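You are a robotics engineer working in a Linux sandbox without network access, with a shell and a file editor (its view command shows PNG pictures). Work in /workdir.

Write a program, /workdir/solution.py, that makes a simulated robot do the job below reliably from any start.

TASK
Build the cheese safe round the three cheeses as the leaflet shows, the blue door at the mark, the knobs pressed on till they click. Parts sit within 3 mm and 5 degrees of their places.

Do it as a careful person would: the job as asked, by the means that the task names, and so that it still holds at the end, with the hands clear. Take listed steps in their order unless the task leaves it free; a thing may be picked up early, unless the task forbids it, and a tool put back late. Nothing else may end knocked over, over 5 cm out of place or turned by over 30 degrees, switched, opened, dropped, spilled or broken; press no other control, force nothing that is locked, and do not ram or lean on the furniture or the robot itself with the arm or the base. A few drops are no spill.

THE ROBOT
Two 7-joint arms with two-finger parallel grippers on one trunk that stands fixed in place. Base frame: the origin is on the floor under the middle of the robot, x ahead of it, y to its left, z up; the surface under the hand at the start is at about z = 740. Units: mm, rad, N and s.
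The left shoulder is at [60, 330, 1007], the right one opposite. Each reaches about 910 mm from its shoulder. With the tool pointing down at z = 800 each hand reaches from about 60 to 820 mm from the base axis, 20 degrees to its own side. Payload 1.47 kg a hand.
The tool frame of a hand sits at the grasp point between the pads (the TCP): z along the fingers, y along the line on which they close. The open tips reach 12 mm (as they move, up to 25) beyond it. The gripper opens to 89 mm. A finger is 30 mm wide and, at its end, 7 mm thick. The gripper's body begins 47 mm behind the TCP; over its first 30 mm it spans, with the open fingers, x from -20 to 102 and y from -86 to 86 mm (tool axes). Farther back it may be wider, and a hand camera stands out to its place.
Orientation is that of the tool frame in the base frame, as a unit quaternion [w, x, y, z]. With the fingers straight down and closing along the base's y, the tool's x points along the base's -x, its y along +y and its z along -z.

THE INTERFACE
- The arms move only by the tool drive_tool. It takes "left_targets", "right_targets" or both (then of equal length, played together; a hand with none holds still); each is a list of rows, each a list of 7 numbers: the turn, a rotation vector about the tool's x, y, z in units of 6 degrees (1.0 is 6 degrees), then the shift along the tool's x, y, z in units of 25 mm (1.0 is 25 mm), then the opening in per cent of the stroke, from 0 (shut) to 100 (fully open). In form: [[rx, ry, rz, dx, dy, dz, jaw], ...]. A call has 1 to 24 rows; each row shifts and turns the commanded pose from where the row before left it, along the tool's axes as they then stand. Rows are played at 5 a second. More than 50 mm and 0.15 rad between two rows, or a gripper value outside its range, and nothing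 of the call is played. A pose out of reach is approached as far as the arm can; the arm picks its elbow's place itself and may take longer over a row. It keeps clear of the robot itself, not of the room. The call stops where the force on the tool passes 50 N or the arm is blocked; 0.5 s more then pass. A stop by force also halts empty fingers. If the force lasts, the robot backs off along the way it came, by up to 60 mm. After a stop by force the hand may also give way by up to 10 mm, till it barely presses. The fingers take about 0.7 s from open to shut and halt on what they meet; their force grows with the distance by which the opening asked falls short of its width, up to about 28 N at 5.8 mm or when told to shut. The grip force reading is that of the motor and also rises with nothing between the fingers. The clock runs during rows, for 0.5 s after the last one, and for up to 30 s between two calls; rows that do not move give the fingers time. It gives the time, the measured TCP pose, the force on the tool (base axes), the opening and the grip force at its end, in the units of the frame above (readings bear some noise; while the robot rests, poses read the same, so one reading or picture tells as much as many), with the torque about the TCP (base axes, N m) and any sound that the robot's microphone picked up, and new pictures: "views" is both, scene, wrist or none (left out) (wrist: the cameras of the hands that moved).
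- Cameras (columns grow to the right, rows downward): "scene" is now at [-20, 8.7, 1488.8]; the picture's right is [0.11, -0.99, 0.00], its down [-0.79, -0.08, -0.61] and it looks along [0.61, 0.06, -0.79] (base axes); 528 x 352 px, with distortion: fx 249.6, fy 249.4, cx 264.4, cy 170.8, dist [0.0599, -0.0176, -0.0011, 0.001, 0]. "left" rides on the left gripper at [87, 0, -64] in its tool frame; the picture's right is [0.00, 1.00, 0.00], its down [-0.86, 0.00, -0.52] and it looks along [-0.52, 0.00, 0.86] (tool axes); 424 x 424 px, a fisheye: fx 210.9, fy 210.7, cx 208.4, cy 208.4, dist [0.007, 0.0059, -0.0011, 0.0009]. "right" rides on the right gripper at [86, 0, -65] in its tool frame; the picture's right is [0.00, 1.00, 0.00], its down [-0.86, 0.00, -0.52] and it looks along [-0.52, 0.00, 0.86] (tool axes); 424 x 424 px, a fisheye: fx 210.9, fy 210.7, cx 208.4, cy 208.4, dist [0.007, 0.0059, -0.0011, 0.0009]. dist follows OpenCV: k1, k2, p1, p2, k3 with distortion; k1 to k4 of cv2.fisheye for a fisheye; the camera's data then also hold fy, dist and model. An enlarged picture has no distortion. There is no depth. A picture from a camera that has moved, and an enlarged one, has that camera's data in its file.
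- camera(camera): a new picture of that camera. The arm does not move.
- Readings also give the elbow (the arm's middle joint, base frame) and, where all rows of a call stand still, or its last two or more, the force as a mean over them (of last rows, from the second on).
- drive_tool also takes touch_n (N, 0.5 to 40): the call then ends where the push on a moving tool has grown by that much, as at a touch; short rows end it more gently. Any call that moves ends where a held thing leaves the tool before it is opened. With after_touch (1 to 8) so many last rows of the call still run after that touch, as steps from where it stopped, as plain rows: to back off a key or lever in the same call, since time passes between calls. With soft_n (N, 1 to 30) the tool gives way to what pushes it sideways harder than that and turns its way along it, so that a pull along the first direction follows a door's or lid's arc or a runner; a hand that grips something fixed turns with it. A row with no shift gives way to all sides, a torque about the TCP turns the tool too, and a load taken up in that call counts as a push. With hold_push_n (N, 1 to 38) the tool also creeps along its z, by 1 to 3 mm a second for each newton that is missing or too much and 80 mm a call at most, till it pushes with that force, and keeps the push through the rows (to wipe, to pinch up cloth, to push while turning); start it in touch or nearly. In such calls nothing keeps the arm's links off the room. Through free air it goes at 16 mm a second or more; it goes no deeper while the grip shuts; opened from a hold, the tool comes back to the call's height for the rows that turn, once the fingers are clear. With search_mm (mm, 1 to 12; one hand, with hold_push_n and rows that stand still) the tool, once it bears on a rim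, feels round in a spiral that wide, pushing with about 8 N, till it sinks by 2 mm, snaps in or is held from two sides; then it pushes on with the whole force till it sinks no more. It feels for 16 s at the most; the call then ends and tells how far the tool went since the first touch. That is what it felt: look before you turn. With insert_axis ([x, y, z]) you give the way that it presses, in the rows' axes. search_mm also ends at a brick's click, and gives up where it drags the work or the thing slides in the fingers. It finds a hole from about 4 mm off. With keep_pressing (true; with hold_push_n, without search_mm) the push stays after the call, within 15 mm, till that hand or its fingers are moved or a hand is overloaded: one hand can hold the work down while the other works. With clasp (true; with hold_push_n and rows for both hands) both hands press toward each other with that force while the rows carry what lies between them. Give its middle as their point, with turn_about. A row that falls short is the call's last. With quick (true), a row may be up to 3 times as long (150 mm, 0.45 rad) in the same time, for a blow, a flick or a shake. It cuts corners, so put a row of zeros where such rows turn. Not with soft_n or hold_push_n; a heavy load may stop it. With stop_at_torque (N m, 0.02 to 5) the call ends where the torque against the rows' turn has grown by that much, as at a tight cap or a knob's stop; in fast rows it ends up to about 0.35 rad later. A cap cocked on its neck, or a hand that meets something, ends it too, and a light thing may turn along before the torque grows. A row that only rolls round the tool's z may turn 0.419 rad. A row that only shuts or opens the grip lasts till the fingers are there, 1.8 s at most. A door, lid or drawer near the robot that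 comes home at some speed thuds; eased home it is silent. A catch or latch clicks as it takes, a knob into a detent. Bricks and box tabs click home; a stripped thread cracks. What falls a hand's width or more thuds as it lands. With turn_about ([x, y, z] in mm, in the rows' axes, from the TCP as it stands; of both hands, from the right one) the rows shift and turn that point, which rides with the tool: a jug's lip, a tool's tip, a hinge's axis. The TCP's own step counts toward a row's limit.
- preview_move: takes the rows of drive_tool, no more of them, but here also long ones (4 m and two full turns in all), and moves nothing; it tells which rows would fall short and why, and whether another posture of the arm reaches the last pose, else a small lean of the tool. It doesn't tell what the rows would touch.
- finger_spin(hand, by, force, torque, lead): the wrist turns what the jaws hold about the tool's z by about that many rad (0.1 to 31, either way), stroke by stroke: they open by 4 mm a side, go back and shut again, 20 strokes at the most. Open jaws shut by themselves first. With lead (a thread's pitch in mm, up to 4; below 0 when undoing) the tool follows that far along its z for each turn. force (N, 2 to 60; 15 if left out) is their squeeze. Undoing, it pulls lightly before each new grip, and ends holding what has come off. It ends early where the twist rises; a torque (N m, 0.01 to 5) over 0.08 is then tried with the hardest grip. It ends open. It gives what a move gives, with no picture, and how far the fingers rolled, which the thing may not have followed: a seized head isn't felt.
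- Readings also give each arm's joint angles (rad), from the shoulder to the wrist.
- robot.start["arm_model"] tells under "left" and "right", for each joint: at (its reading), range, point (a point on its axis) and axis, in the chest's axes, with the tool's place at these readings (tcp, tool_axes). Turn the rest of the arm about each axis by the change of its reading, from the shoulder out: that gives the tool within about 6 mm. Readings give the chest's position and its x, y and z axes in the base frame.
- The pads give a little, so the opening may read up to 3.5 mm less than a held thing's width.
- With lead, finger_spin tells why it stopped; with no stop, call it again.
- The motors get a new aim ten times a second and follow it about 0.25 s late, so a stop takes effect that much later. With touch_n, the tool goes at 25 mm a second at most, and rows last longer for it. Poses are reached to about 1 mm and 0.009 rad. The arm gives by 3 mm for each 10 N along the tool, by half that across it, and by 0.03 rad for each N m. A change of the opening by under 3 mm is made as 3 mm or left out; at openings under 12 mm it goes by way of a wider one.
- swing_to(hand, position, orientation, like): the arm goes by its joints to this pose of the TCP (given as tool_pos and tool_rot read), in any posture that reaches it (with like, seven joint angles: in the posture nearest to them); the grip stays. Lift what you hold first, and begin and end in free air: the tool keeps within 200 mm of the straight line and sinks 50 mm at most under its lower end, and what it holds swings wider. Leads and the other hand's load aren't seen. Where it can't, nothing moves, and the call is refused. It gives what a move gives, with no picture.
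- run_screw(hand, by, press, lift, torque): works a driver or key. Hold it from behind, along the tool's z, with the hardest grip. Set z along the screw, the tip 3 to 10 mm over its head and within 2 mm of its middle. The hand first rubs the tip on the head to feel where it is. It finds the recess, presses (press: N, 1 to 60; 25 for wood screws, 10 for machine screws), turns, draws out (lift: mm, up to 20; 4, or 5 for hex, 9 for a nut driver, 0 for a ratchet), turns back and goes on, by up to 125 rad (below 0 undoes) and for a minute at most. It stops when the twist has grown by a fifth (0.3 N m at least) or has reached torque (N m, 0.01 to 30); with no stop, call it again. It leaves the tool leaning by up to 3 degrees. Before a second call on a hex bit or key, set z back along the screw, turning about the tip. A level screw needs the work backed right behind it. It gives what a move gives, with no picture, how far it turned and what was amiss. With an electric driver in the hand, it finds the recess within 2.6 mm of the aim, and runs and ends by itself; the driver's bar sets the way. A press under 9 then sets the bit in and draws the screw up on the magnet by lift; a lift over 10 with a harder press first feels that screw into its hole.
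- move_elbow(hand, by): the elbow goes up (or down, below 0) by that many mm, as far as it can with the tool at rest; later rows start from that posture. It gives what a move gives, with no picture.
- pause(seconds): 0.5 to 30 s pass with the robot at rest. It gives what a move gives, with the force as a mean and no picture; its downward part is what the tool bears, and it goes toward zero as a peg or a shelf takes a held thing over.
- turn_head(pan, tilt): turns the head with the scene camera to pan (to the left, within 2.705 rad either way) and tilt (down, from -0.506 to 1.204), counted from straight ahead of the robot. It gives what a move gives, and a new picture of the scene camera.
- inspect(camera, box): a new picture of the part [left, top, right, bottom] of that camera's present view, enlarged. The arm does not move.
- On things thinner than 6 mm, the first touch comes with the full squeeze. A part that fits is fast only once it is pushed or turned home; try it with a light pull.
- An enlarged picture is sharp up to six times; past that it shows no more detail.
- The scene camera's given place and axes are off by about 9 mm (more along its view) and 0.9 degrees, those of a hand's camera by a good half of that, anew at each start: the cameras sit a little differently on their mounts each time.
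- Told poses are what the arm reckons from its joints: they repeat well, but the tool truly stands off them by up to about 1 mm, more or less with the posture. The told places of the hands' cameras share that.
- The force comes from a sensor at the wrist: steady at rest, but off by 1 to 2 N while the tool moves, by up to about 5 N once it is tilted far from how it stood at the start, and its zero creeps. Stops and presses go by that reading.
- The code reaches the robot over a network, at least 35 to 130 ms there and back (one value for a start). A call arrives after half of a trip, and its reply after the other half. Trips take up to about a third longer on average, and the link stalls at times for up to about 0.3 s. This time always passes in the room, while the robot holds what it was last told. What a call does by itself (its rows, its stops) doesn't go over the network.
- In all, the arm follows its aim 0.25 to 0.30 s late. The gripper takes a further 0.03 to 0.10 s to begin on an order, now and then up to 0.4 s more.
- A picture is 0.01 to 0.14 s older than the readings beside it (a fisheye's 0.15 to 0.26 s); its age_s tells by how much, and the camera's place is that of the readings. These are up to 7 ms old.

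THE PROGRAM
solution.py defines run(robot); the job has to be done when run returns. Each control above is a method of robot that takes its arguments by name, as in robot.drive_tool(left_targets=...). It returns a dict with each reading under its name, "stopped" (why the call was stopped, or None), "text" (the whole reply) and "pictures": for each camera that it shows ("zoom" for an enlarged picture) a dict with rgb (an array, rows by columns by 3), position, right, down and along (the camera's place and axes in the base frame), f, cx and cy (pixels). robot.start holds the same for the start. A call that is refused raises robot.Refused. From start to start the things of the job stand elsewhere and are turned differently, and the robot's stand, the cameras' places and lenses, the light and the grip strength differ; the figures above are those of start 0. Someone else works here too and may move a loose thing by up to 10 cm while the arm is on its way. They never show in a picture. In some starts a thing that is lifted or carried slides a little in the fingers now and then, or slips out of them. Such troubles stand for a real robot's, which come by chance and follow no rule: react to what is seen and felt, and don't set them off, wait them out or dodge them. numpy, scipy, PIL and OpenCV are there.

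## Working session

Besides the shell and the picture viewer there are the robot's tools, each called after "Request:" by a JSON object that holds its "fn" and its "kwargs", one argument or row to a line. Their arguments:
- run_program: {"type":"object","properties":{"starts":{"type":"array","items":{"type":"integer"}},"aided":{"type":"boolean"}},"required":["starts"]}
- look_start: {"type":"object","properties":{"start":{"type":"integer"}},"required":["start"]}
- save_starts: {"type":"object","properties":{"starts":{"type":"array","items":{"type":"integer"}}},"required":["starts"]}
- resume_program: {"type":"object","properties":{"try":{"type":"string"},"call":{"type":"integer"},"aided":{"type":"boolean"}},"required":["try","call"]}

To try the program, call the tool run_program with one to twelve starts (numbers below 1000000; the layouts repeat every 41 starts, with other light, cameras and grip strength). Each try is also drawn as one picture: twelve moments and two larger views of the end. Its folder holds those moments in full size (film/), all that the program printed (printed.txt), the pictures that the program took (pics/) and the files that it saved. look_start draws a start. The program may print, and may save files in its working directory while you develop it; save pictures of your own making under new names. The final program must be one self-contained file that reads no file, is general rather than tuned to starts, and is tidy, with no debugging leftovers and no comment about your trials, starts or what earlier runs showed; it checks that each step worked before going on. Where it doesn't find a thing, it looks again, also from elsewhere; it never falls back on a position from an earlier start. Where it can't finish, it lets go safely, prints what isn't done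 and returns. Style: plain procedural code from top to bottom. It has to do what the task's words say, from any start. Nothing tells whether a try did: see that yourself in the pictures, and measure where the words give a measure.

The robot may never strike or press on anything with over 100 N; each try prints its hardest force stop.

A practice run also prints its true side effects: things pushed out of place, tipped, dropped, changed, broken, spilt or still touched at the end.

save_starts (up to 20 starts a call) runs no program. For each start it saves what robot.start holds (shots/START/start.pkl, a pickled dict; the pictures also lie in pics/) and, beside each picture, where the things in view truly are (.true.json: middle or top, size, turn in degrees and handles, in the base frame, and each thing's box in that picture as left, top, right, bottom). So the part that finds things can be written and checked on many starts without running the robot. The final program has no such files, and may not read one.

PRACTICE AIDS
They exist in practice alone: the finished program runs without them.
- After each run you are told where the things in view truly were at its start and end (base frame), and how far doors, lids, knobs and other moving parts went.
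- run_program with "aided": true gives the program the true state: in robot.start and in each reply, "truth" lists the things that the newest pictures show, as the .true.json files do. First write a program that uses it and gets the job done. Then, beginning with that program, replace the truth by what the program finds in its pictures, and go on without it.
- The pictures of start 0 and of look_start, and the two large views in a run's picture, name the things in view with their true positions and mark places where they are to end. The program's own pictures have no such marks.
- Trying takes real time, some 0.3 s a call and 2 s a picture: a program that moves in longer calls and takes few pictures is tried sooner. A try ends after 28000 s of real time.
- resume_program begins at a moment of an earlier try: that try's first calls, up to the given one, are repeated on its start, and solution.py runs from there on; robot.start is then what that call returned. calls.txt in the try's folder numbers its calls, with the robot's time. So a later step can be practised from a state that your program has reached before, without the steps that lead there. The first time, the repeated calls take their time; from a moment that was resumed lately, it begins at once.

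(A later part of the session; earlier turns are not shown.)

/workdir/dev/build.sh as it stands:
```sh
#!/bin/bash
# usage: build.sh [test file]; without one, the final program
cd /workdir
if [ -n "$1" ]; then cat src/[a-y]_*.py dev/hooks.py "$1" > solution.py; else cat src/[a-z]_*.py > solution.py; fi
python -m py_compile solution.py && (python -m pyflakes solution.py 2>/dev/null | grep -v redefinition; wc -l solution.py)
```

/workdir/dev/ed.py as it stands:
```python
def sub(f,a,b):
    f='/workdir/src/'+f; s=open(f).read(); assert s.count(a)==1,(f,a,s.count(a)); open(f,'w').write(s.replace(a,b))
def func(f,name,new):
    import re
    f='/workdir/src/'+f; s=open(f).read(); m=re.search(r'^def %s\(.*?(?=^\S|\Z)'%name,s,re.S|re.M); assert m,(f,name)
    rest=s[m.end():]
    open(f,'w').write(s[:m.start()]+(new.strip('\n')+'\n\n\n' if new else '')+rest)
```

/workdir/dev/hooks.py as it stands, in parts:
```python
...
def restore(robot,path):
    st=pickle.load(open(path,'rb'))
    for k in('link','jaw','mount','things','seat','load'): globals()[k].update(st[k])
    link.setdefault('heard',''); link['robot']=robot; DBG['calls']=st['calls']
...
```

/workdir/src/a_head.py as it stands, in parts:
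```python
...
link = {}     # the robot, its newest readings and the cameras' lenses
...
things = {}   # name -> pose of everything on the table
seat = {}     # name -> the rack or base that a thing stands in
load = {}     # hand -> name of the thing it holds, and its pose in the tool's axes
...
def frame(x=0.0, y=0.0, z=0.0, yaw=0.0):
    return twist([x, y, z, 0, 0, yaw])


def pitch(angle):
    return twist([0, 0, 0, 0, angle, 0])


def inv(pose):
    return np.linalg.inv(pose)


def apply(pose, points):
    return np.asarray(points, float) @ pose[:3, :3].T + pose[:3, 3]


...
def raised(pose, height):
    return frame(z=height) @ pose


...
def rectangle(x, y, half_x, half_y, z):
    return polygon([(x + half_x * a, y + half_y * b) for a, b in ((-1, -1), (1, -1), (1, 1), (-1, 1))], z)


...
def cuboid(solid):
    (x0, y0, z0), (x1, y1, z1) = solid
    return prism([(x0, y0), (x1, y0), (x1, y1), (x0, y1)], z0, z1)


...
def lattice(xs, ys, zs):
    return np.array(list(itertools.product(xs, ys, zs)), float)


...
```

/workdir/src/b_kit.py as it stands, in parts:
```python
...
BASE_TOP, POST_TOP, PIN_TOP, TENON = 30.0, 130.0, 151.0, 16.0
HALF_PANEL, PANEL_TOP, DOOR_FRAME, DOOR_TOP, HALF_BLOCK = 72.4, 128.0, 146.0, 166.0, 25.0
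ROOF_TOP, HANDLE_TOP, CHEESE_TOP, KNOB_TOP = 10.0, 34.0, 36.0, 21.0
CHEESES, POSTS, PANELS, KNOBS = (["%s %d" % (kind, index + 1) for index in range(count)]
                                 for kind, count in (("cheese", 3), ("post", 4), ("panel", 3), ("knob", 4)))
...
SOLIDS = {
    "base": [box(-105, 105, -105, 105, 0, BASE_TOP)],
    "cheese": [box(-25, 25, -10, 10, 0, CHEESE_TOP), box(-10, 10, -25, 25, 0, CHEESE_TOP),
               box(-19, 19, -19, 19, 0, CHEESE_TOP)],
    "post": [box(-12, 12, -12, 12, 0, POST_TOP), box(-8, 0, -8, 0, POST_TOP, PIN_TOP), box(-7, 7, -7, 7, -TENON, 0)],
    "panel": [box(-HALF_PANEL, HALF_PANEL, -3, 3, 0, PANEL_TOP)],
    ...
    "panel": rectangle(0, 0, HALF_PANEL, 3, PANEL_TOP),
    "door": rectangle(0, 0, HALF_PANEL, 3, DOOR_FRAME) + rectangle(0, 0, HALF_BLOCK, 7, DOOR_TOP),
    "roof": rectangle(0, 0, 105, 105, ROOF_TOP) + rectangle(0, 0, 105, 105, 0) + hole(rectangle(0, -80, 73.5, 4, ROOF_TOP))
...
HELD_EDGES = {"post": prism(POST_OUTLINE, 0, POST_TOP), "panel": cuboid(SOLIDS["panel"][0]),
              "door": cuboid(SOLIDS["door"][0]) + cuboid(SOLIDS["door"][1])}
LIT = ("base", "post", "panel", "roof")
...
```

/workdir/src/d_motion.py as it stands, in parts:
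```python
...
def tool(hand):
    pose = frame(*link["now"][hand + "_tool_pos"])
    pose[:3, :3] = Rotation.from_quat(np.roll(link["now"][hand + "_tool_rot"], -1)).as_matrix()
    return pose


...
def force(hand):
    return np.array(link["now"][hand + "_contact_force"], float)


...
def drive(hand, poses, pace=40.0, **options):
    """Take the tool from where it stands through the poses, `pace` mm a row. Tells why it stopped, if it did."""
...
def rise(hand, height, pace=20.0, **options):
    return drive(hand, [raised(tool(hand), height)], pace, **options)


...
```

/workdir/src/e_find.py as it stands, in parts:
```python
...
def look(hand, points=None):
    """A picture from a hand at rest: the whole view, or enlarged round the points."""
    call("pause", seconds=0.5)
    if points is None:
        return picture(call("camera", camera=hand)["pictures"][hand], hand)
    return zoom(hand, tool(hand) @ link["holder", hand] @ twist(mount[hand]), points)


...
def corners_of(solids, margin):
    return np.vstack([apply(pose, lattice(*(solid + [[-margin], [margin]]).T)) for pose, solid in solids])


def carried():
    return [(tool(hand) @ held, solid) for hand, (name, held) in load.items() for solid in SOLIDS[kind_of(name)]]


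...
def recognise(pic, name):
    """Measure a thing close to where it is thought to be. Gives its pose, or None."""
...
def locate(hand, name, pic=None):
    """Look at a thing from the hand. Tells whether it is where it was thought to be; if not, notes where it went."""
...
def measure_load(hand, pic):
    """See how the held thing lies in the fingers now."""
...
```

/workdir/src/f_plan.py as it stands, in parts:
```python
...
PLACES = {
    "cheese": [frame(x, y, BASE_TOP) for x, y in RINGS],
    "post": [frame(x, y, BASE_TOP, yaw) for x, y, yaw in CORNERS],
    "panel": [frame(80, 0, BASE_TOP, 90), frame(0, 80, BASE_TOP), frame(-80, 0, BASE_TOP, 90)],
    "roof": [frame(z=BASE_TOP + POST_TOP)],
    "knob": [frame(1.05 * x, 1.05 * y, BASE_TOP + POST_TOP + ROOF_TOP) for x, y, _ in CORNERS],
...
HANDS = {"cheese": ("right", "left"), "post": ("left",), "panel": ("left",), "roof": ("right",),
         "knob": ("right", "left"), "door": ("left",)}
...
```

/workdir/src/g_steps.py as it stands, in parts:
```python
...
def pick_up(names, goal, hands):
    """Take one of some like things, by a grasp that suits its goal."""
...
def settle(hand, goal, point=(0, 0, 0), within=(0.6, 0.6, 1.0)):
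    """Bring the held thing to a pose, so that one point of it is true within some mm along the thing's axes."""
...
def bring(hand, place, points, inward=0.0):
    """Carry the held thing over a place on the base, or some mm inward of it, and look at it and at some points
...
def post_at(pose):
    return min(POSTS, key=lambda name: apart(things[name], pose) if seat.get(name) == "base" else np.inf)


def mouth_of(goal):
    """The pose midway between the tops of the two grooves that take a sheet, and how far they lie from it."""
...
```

View /workdir/dev/m.png

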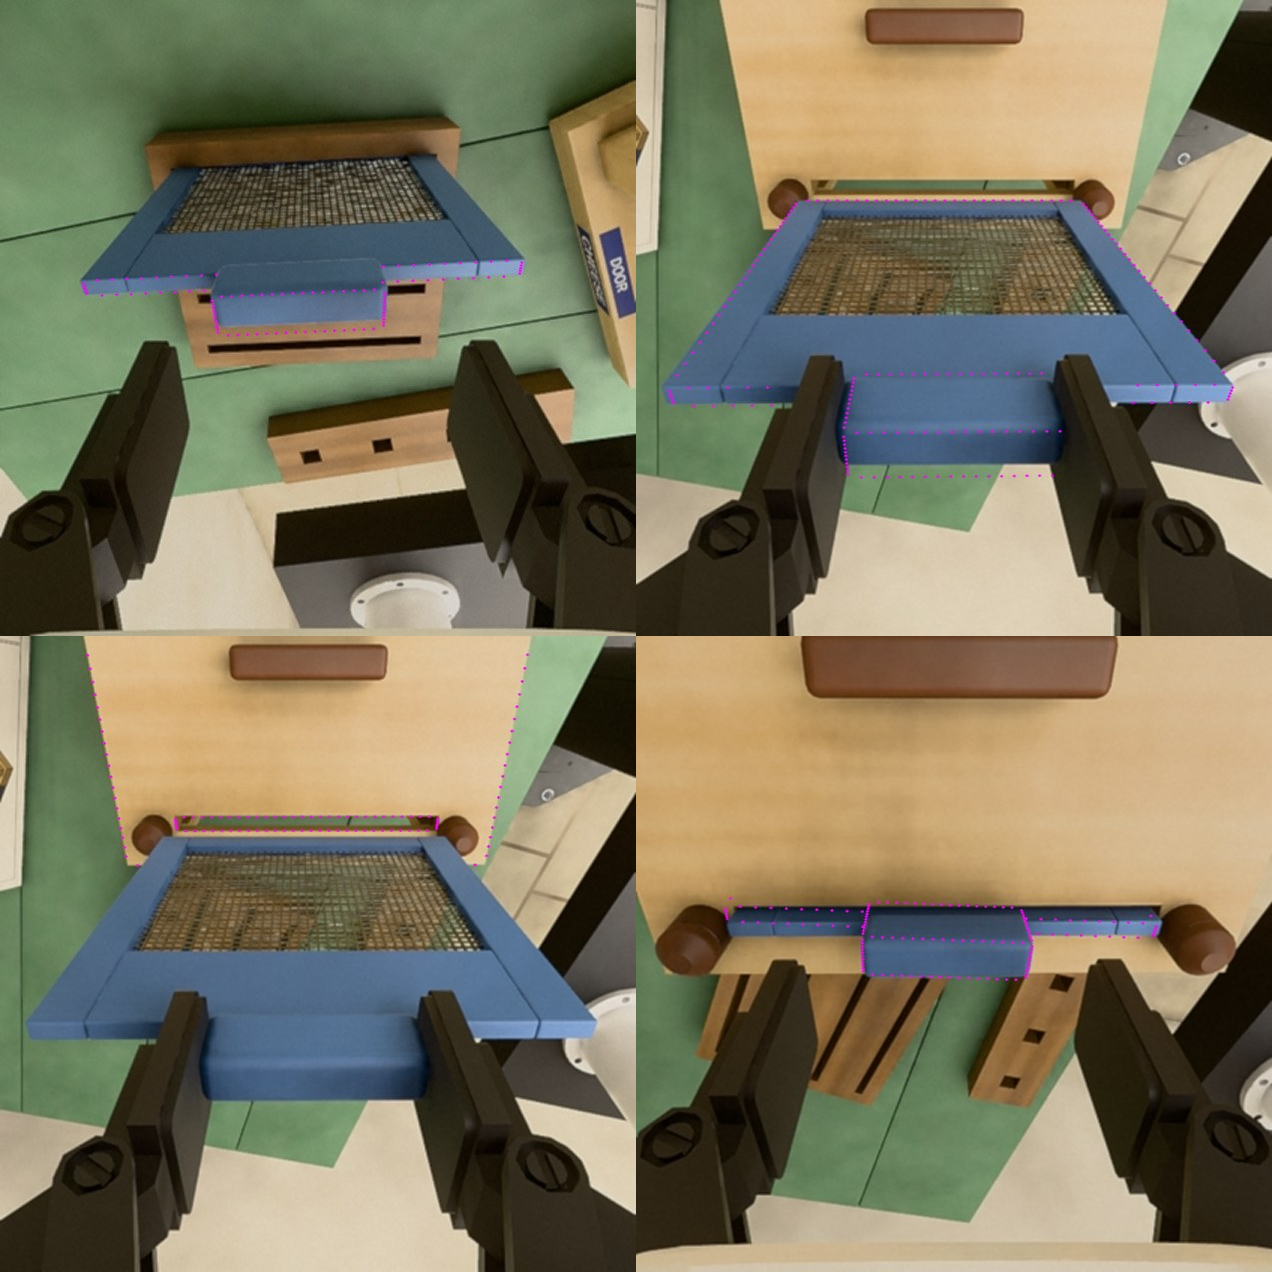

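```bash
cd /workdir
python - <<'EOF'
exec(open('/workdir/dev/ed.py').read())
sub('b_kit.py','166.0, 25.0','166.0, 26.0')
sub('b_kit.py',' + rectangle(0, 0, HALF_BLOCK, 7, DOOR_TOP),',' + cuboid(SOLIDS["door"][0])[8:],')
sub('b_kit.py',' + cuboid(SOLIDS["door"][1])}','}')
EOF
cat > dev/r3.py <<'EOF'
def run(robot):
    restore(robot,'/workdir/runs/013_start1/state_post4.pkl')
    place=PLACES['panel'][0]
    hand=pick_up([n for n in PANELS if seat[n]!='base'],things['base']@place,HANDS['panel'])
    place, pic = bring(hand, place, lattice([-105, 105], [-25, 25], [0, POST_TOP]), 45.0)
    locate(hand, "base", pic)
    for side in (-80, 80): locate(hand, post_at(things["base"] @ place @ frame(side)), pic)
    mouth, half = mouth_of(things["base"] @ place)
    drive(hand, [raised(mouth, 12) @ inv(load[hand][1])], 20.0)
    for side,across,steps in ((1,1.5,(1,)*6),(1,1.5,(4.5,)),(-1,1.5,(4.5,)),(1,0.9,(4.5,)),(1,-0.9,(4.5,))):
        first=frame(side*HALF_PANEL); corner = mouth @ frame(side * (half - 1.6), across, 1.5)
        settle(hand, corner @ pitch(2.5 * side) @ inv(first), first[:3, 3], (0.7, 0.25, 0.8))
        for d in steps:
            s=rise(hand,-d,2.0,touch_n=4.0); print('  corner',apply(inv(mouth)@tool(hand)@load[hand][1],first[:3,3]),force(hand),link['now'][hand+'_torque'],str(s)[:60])
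        rise(hand,12)
        old=load[hand][1]; pic=look(hand,corners_of(carried(),5)); measure_load(hand,pic)
        for sd in (-80, 80): print(recognise(pic, post_at(things["base"] @ place @ frame(sd))) is not None)
EOF
dev/build.sh dev/r3.py
```

```text
1397 solution.py
```

Request:
{"fn": "resume_program", "kwargs": {
  "try": "013_start1",
  "call": 191
}}

```text
start 1: the program ran to its end; ended at 352 s after 69 calls; force stops 0; side effects: cs panel is still touched; picture: runs/023_start1/film.png
truly, at the start (base frame, mm): cheese safe base middle [583.0, 57.0, 757.0], turned -172.0 degrees; small round cheese middle [394.0, -62.0, 758.0], turned -5.0 degrees; small round cheese middle [481.0, -224.0, 758.0], turned -90.0 degrees; small round cheese middle [423.0, -344.0, 758.0], turned 95.0 degrees; grooved post middle [360.0, 379.0, 831.0], turned -89.0 degrees; grooved post middle [361.0, 319.0, 831.0], turned -89.0 degrees; grooved post middle [362.0, 259.0, 831.0], turned 91.0 degrees; grooved post middle [363.0, 199.0, 831.0], turned 1.0 degrees; gauze panel middle [479.0, 353.0, 810.0], turned -99.0 degrees; gauze panel middle [520.0, 346.0, 810.0], turned -99.0 degrees; gauze panel middle [562.0, 340.0, 810.0], turned -99.0 degrees; sliding door panel middle [605.0, 333.0, 829.0], turned -99.0 degrees; cheese safe roof middle [711.0, -273.0, 757.0], turned 153.0 degrees; post knob middle [352.0, 24.0, 750.0], turned 150.0 degrees; post knob middle [390.0, 124.0, 750.0], turned 153.0 degrees; post knob middle [412.0, 36.0, 750.0], turned -169.0 degrees
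truly, at the end (base frame, mm): cheese safe base middle [521.0, 61.0, 757.0], turned -164.0 degrees; small round cheese middle [530.0, 31.0, 788.0], turned -4.0 degrees; small round cheese middle [547.0, 101.0, 788.0], turned -89.0 degrees; small round cheese middle [478.0, 81.0, 788.0], turned 35.0 degrees; grooved post middle [619.0, 6.0, 837.0], turned 106.0 degrees; grooved post middle [577.0, 159.0, 837.0], turned -164.0 degrees; grooved post middle [422.0, 117.0, 837.0], turned -74.0 degrees; grooved post middle [466.0, -37.0, 837.0], turned 16.0 degrees; gauze panel middle [444.0, 37.0, 977.0], turned -75.0 degrees; gauze panel middle [520.0, 346.0, 810.0], turned -99.0 degrees; gauze panel middle [562.0, 340.0, 810.0], turned -99.0 degrees; sliding door panel middle [605.0, 333.0, 829.0], turned -99.0 degrees; cheese safe roof middle [711.0, -273.0, 757.0], turned 153.0 degrees; post knob middle [352.0, 24.0, 750.0], turned 150.0 degrees; post knob middle [384.0, -153.0, 750.0], turned 153.0 degrees; post knob middle [384.0, -225.0, 750.0], turned 176.0 degrees
] ->  pos [ 447.4   33.6 1037. ] F [ 0.  -0.1 -0.2] w 6.0 g 24.3 miss [-0.64 -0.06  0.41] rot [-0.14  0.32  0.01]
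  corner [72.08  0.58 -3.94] [ 0.  -0.4  0.1] [0.07, 0.01, 0.0] None
  [228] fit#12 panel d[-0.    0.03  0.   -0.05  0.   -0.02] share 0.83 at [444.77  40.11 911.92] -74.2
  [228] fit#13 panel d[ 0.01  0.01 -0.36  0.01  0.34  0.  ] share 0.87 at [445.    39.34 912.24] -74.2
  [228] fit#14 post d[ 0.2  0.   0.   0.  -0.   0.4] share 0.92 at [422.35 116.63 770.  ] -74.3
True
  [228] fit#15 post d[ 0.77 -0.38  0.    0.   -0.    2.1 ] share 0.88 at [466.71 -37.78 770.  ] 18.3
True
  [232] settle t=330.2 ['left'] ->  pos [ 443.4   44.3 1037.2] F [-0.4 -0.4  0. ] w 6.0 g 23.9 miss [-0.37  0.23 -0.35] rot [ 0.35 -0.09  0.34]
  corner [-71.09   0.96  -3.52] [-0.1 -0.2  0.3] [0.03, 0.01, 0.0] None
  [236] fit#16 panel d[ 0.    0.02  0.    0.03 -0.   -0.06] share 0.80 at [445.92  39.06 912.24] -73.7
  [236] fit#17 panel d[ 0.29  0.04 -0.11  0.04  0.28 -0.03] share 0.79 at [446.23  38.17 912.39] -73.6
  [236] fit#18 post d[ 0.28  0.14  0.    0.    0.   -0.06] share 0.86 at [422.51 116.58 770.  ] -74.7
True
  [236] fit#19 post d[ 0.01 -0.91  0.    0.   -0.   -0.75] share 0.82 at [466.13 -38.5  770.  ] 15.4
True
  [244] settle t=339.6 ['left'] ->  pos [ 445.5   35.8 1037. ] F [-0.1 -0.3  0. ] w 6.0 g 24.3 miss [ 0.03  0.59 -0.85] rot [-0.04 -0.4  -0.13]
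  corner [71.14  0.29 -2.74] [ 0.2 -0.5  0. ] [0.08, 0.04, -0.02] None
  [248] fit#20 panel d[ 0.   -0.43  0.   -0.08 -0.    0.1 ] share 0.57 at [445.12  40.76 911.9 ] -74.5
  [248] fit#21 panel d[-1.29  0.03 -0.2   0.05  0.15 -0.01] share 0.82 at [444.94  41.68 912.14] -74.5
  [248] fit#22 post d[-0.15 -0.08  0.    0.    0.    0.94] share 0.98 at [422.18 116.94 770.  ] -73.8
True
  [248] fit#23 post d[ 0.35 -0.32  0.   -0.    0.    2.51] share 0.71 at [466.29 -37.84 770.  ] 18.7
True
  [256] settle t=348.9 ['left'] ->  pos [ 445.    32.4 1037.2] F [ 0.  -0.3  0.2] w 6.0 g 24.4 miss [-0.51 -0.43 -0.68] rot [ 0.11  0.16 -0.22]
  corner [71.75 -0.15 -2.94] [-0.2 -0.2  0.2] [0.03, -0.03, -0.01] None
  [260] fit#24 panel d[-0.    0.39  0.    0.08 -0.    0.03] share 0.87 at [443.04  40.46 913.12] -74.5
  [260] fit#25 panel d[ 1.23  0.23  0.35 -0.04 -0.38 -0.29] share 0.93 at [442.81  40.04 912.75] -74.2
  [260] fit#26 post d[ 0.46 -0.27  0.    0.    0.    1.81] share 0.93 at [422.16 116.3  770.  ] -72.9
True
  [260] fit#27 post d[-0.18 -0.53  0.    0.    0.    2.37] share 0.82 at [465.84 -38.19 770.  ] 18.5
True
```

```bash
cd /workdir && wc -l src/*.py && cat src/a_head.py src/b_kit.py
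```

```text
  151 src/a_head.py
  112 src/b_kit.py
  231 src/c_vision.py
  158 src/d_motion.py
  214 src/e_find.py
  176 src/f_plan.py
  286 src/g_steps.py
 1328 total
"""Build the cheese safe: base, cheeses, posts, gauze panels, roof, knobs, door.

Lengths are in mm and angles in degrees; poses are 4 x 4 matrices in the base frame of the robot.
"""
import itertools

import cv2
import numpy as np
from scipy.optimize import least_squares
from scipy.spatial.transform import Rotation
from scipy.stats import theilslopes

TABLE = 740.0
TOP = (240, 930, -660, 630)   # the part of the table that is searched: x and y, from and to
TURNS = np.arange(-180, 180, 4)
SHOULDER = {"left": np.array([60.0, 330.0, 1007.0]), "right": np.array([60.0, -330.0, 1007.0])}
UPPER_ARM, FOREARM, WRIST_OFFSET, HAND_LENGTH = 297.7, 351.2, 76.0, 246.7
STROKE = 88.9

link = {}     # the robot, its newest readings and the cameras' lenses
jaw = {}      # commanded opening of each hand
mount = {}    # measured error of each camera's place, as a twist
things = {}   # name -> pose of everything on the table
seat = {}     # name -> the rack or base that a thing stands in
load = {}     # hand -> name of the thing it holds, and its pose in the tool's axes


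class Trouble(Exception):
    """A step did not work and cannot be repaired."""


# ---------------------------------------------------------------- geometry

def twist(values):
    """Pose from a shift and a rotation vector."""
    pose = np.eye(4)
    pose[:3, 3] = values[:3]
    pose[:3, :3] = cv2.Rodrigues(np.radians(np.array(values[3:], float)))[0]
    return pose


def untwist(pose):
    return np.r_[pose[:3, 3], np.degrees(Rotation.from_matrix(pose[:3, :3]).as_rotvec())]


def frame(x=0.0, y=0.0, z=0.0, yaw=0.0):
    return twist([x, y, z, 0, 0, yaw])


def pitch(angle):
    return twist([0, 0, 0, 0, angle, 0])


def inv(pose):
    return np.linalg.inv(pose)


def apply(pose, points):
    return np.asarray(points, float) @ pose[:3, :3].T + pose[:3, 3]


def yaw_of(pose):
    return np.degrees(np.arctan2(pose[..., 1, 0], pose[..., 0, 0]))


def wrap(angle):
    return (angle + 180.0) % 360.0 - 180.0


def raised(pose, height):
    return frame(z=height) @ pose


def upright(pose, z):
    return frame(pose[0, 3], pose[1, 3], z, yaw_of(pose))


def apart(one, other):
    return float(np.linalg.norm(one[:2, 3] - other[:2, 3]))


def between(start, end, share):
    return start @ twist(untwist(inv(start) @ end) * share)


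def ramp(value, zero, one):
    return np.clip((value - zero) / (one - zero), 0.0, 1.0)


def grip(x=0.0, y=0.0, z=0.0, yaw=0.0, tilt=0.0):
    """Tool pointing down with its camera on the side `yaw`; a positive tilt lifts the camera."""
    return frame(x, y, z, yaw) @ pitch(-tilt) @ np.diag([1.0, -1.0, -1.0, 1.0])


def box(x0, x1, y0, y1, z0, z1):
    return np.array([[x0, y0, z0], [x1, y1, z1]], float)


def polygon(corners, z):
    points = [(x, y, z) for x, y in corners]
    return list(zip(points, points[1:] + points[:1]))


def rectangle(x, y, half_x, half_y, z):
    return polygon([(x + half_x * a, y + half_y * b) for a, b in ((-1, -1), (1, -1), (1, 1), (-1, 1))], z)


def prism(corners, z0, z1):
    return polygon(corners, z0) + polygon(corners, z1) + [((x, y, z0), (x, y, z1)) for x, y in corners]


def cuboid(solid):
    (x0, y0, z0), (x1, y1, z1) = solid
    return prism([(x0, y0), (x1, y0), (x1, y1), (x0, y1)], z0, z1)


def hole(edges):
    return [(end, start) for start, end in edges]


def circle(x, y, radius, z, count=16):
    turns = np.arange(count) * 2 * np.pi / count
    return np.c_[x + radius * np.cos(turns), y + radius * np.sin(turns), np.full(count, float(z))]


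def hoop(x, y, radius, z, count=16):
    return polygon(circle(x, y, radius, z, count)[:, :2], z)


def lattice(xs, ys, zs):
    return np.array(list(itertools.product(xs, ys, zs)), float)


def skin(solids, gap):
    """Points spread over the faces of boxes."""
    points = []
    for solid in solids:
        grid = lattice(*[np.linspace(a, b, int(np.ceil((b - a) / gap)) + 1) for a, b in solid.T])
        points.append(grid[((grid == solid[0]) | (grid == solid[1])).any(1)])
    return np.vstack(points)


def distance_to(points, solids):
    """Signed distance of each point from the nearest of the (pose, box) solids."""
    nearest = np.full(np.shape(points)[:-1], 1000.0)
    for pose, solid in solids:
        out = np.abs((points - pose[:3, 3]) @ pose[:3, :3] - solid.mean(0)) - (solid[1] - solid[0]) / 2
        nearest = np.minimum(nearest, np.linalg.norm(np.maximum(out, 0), axis=-1) + np.minimum(out.max(-1), 0))
    return nearest


# ---------------------------------------------------------------- the kit
# Each shape has its origin under its middle (a post: at its shoulder). The door side is -y.

BASE_TOP, POST_TOP, PIN_TOP, TENON = 30.0, 130.0, 151.0, 16.0
HALF_PANEL, PANEL_TOP, DOOR_FRAME, DOOR_TOP, HALF_BLOCK = 72.4, 128.0, 146.0, 166.0, 26.0
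ROOF_TOP, HANDLE_TOP, CHEESE_TOP, KNOB_TOP = 10.0, 34.0, 36.0, 21.0
CHEESES, POSTS, PANELS, KNOBS = (["%s %d" % (kind, index + 1) for index in range(count)]
                                 for kind, count in (("cheese", 3), ("post", 4), ("panel", 3), ("knob", 4)))
RINGS = [(0.0, 31.5), (-36.4, -31.5), (36.4, -31.5)]
CORNERS = [(-80, -80, 0), (80, -80, 90), (80, 80, 180), (-80, 80, -90)]
PIN = (-4.0, -4.0)
POST_OUTLINE = [(-12, -12), (12, -12), (12, -3.6), (7, -3.6), (7, 3.6), (12, 3.6), (12, 12),
                (3.6, 12), (3.6, 7), (-3.6, 7), (-3.6, 12), (-12, 12)]
POSTS_IN_RACK = [frame(x, 0, 24) for x in (-90, -30, 30, 90)]
PANELS_IN_RACK = [frame(0, y, 6) for y in (-63, -21, 21, 63)]

SOLIDS = {
    "base": [box(-105, 105, -105, 105, 0, BASE_TOP)],
    "cheese": [box(-25, 25, -10, 10, 0, CHEESE_TOP), box(-10, 10, -25, 25, 0, CHEESE_TOP),
               box(-19, 19, -19, 19, 0, CHEESE_TOP)],
    "post": [box(-12, 12, -12, 12, 0, POST_TOP), box(-8, 0, -8, 0, POST_TOP, PIN_TOP), box(-7, 7, -7, 7, -TENON, 0)],
    "panel": [box(-HALF_PANEL, HALF_PANEL, -3, 3, 0, PANEL_TOP)],
    "door": [box(-HALF_PANEL, HALF_PANEL, -3, 3, 0, DOOR_FRAME),
             box(-HALF_BLOCK, HALF_BLOCK, -7, 7, DOOR_FRAME, DOOR_TOP)],
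    "roof": [box(-105, 105, -105, 105, 0, ROOF_TOP), box(-35, 35, -7, 7, ROOF_TOP, HANDLE_TOP)],
    "knob": [box(-9, 9, -9, 9, 0, KNOB_TOP)],
    "post rack": [box(-120, 120, -30, 30, 0, 24)],
    "panel rack": [box(-86, 86, -79.5, 79.5, 0, 28)],
    "leaflet": [box(-215, 215, 0, 130, 0, 100), box(-215, 215, 20, 130, 100, 200), box(-215, 215, 40, 130, 200, 310)],
}

EDGES = {
    "base": rectangle(0, 0, 105, 105, BASE_TOP) + hole(rectangle(0, -97, 35, 5.5, BASE_TOP))
    + hole([edge for x, y, _ in CORNERS for edge in rectangle(x, y, 7.6, 7.6, BASE_TOP)]),
    "post": [apply(frame(yaw=turn), edge) for turn in (0, 90, 180, 270)
             for edge in polygon([(12, 3.6), (12, 12), (3.6, 12)], POST_TOP)[:2]],
    "panel rack": cuboid(SOLIDS["panel rack"][0]),
    "panel": rectangle(0, 0, HALF_PANEL, 3, PANEL_TOP),
    "door": rectangle(0, 0, HALF_PANEL, 3, DOOR_FRAME) + cuboid(SOLIDS["door"][0])[8:],
    "roof": rectangle(0, 0, 105, 105, ROOF_TOP) + rectangle(0, 0, 105, 105, 0) + hole(rectangle(0, -80, 73.5, 4, ROOF_TOP))
    + hole([edge for x, y, _ in CORNERS for edge in hoop(1.05 * x, 1.05 * y, 4.6, ROOF_TOP, 12)]),
}

GROOVE = polygon([(12, -3.6), (7, -3.6), (7, 3.6), (12, 3.6)], POST_TOP)[:3]
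HELD_EDGES = {"post": prism(POST_OUTLINE, 0, POST_TOP), "panel": cuboid(SOLIDS["panel"][0]),
              "door": cuboid(SOLIDS["door"][0])}
LIT = ("base", "post", "panel", "roof")
ROUND = {"cheese": [(22, 0), (25, 5), (25, 31), (22, 36)], "knob": [(9.5, 0), (9.5, 15), (4, 21)]}

SPAN = np.linspace(-95, 95, 7)
PATCHES = {
    "base": [("wood", 1.0, np.vstack([lattice([-97, 97], SPAN, [BASE_TOP]), lattice([-50, 50], [-97, 97], [BASE_TOP])])),
             ("wood", -0.5, np.vstack([lattice([-125, 125], SPAN, [15]), lattice(SPAN, [-125, 125], [15])])),
             ("blue", 0.6, lattice([-29, -24, 24, 29], [-97], [BASE_TOP])),
             ("dark", 0.6, lattice([-82, -78, 78, 82], [-82, -78, 78, 82], [BASE_TOP])),
             ("dark", 0.4, np.vstack([circle(x, y, 29, BASE_TOP + 3, 8) for x, y in RINGS]))],
    "roof": [("wood", 1.0, np.vstack([lattice(SPAN, [-97, -60, 60, 97], [ROOF_TOP]),
                                      lattice([-97, 97], [-30, 0, 30], [ROOF_TOP])])),
             ("wood", -0.5, np.vstack([lattice([-115, 115], SPAN, [ROOF_TOP]), lattice(SPAN, [-120, 120], [ROOF_TOP])])),
             ("dark", 0.7, lattice([-28, -14, 0, 14, 28], [0], [16, 28])),
             ("wood", -0.5, lattice(np.linspace(-65, 65, 7), [-80], [ROOF_TOP]))],
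    "cheese": [("warm", 0.7, np.vstack([circle(0, 0, 22, 4, 8), circle(0, 0, 22, 33, 8)])),
               ("wood", 0.5, circle(0, 0, 15, 36, 8)), ("yellow", 0.3, circle(0, 0, 20, 8, 8)),
               ("warm", -1.8, circle(0, 0, 46, 18))],
    "knob": [("dark", 1.0, np.vstack([circle(0, 0, 6, 3, 6), circle(0, 0, 6, 16, 6)])),
             ("dark", -1.5, circle(0, 0, 23, 10)), ("green", 0.5, circle(0, 0, 23, 10))],
    "post": [("wood", 1.0, lattice([-7, 7], [-7, 7], [30, 80, 128]))],
    "panel": [("wood", 1.0, np.vstack([lattice(np.linspace(-68, 68, 7), [0], [124]), lattice([-67, 67], [0], [60, 90])]))],
    "door": [("blue", 1.0, np.vstack([lattice(np.linspace(-68, 68, 7), [0], [140]), lattice([-18, 0, 18], [0], [160])]))],
    "post rack": [("dark", 1.0, lattice(np.linspace(-116, 116, 9), [-27, 27], [2, 24])),
                  ("dark", -0.5, np.vstack([lattice([-60, 0, 60], [-38, 38], [0, 24]), lattice([-128, 128], [0], [0, 24])]))],
    "panel rack": [("dark", 1.0, skin([box(-82, 82, -75, 75, 28, 28)], 42)),
                   ("dark", -0.5, lattice([-102, 102], [-60, 0, 60], [12]))],
    "leaflet": [("white", 1.0, lattice(np.linspace(-200, 200, 11), [8], [12])),
                ("white", 0.5, lattice([-200, 0, 200], [30], [100])),
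                ("white", -1.0, np.vstack([lattice(np.linspace(-200, 200, 9), [-12], [0]),
                                           lattice([-222, 222], [8], [12])]))],
}
LEAST_SCORE = {"base": 0.55, "roof": 0.6, "post rack": 0.5, "panel rack": 0.45, "leaflet": 0.5}


def kind_of(name):
    return name.rstrip(" 0123456789")


def solids_of(names):
    return [(things[name], solid) for name in names for solid in SOLIDS[kind_of(name)]]


def all_but(*names):
    return solids_of([name for name in things if name not in names])


def finger_reach(opening):
    """How far the finger tips stand beyond the tool point."""
    return np.sqrt(55.0 ** 2 - (opening / 2 - 8.6) ** 2) - 30.0


def hand_solids(opening):
    half, tip = opening / 2, finger_reach(opening)
    solids = [box(-30, 30, -53, 53, -150, -49), box(-52, -30, -20, 20, -120, -70), box(-45, 45, -45, 45, -280, -140)]
    for y0, y1, z0, z1, x in ((half, half + 7, tip - 10, tip, 15), (half, half + 11, tip - 46, tip - 10, 15),
                              (half / 2 + 3, half + 22, tip - 56, tip - 46, 14),
                              (half / 2 + 3, half + 38, tip - 64, tip - 56, 10),
                              (half / 2 + 3, 60 + 0.31 * opening, tip - 90, tip - 64, 10)):
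        solids += [box(-x, x, y0, y1, z0, z1), box(-x, x, -y1, -y0, z0, z1)]
    return solids


CAMERA_SOLIDS = [box(72, 103, -12, 12, -90, -50), box(30, 75, -6, 6, -125, -80)]
```

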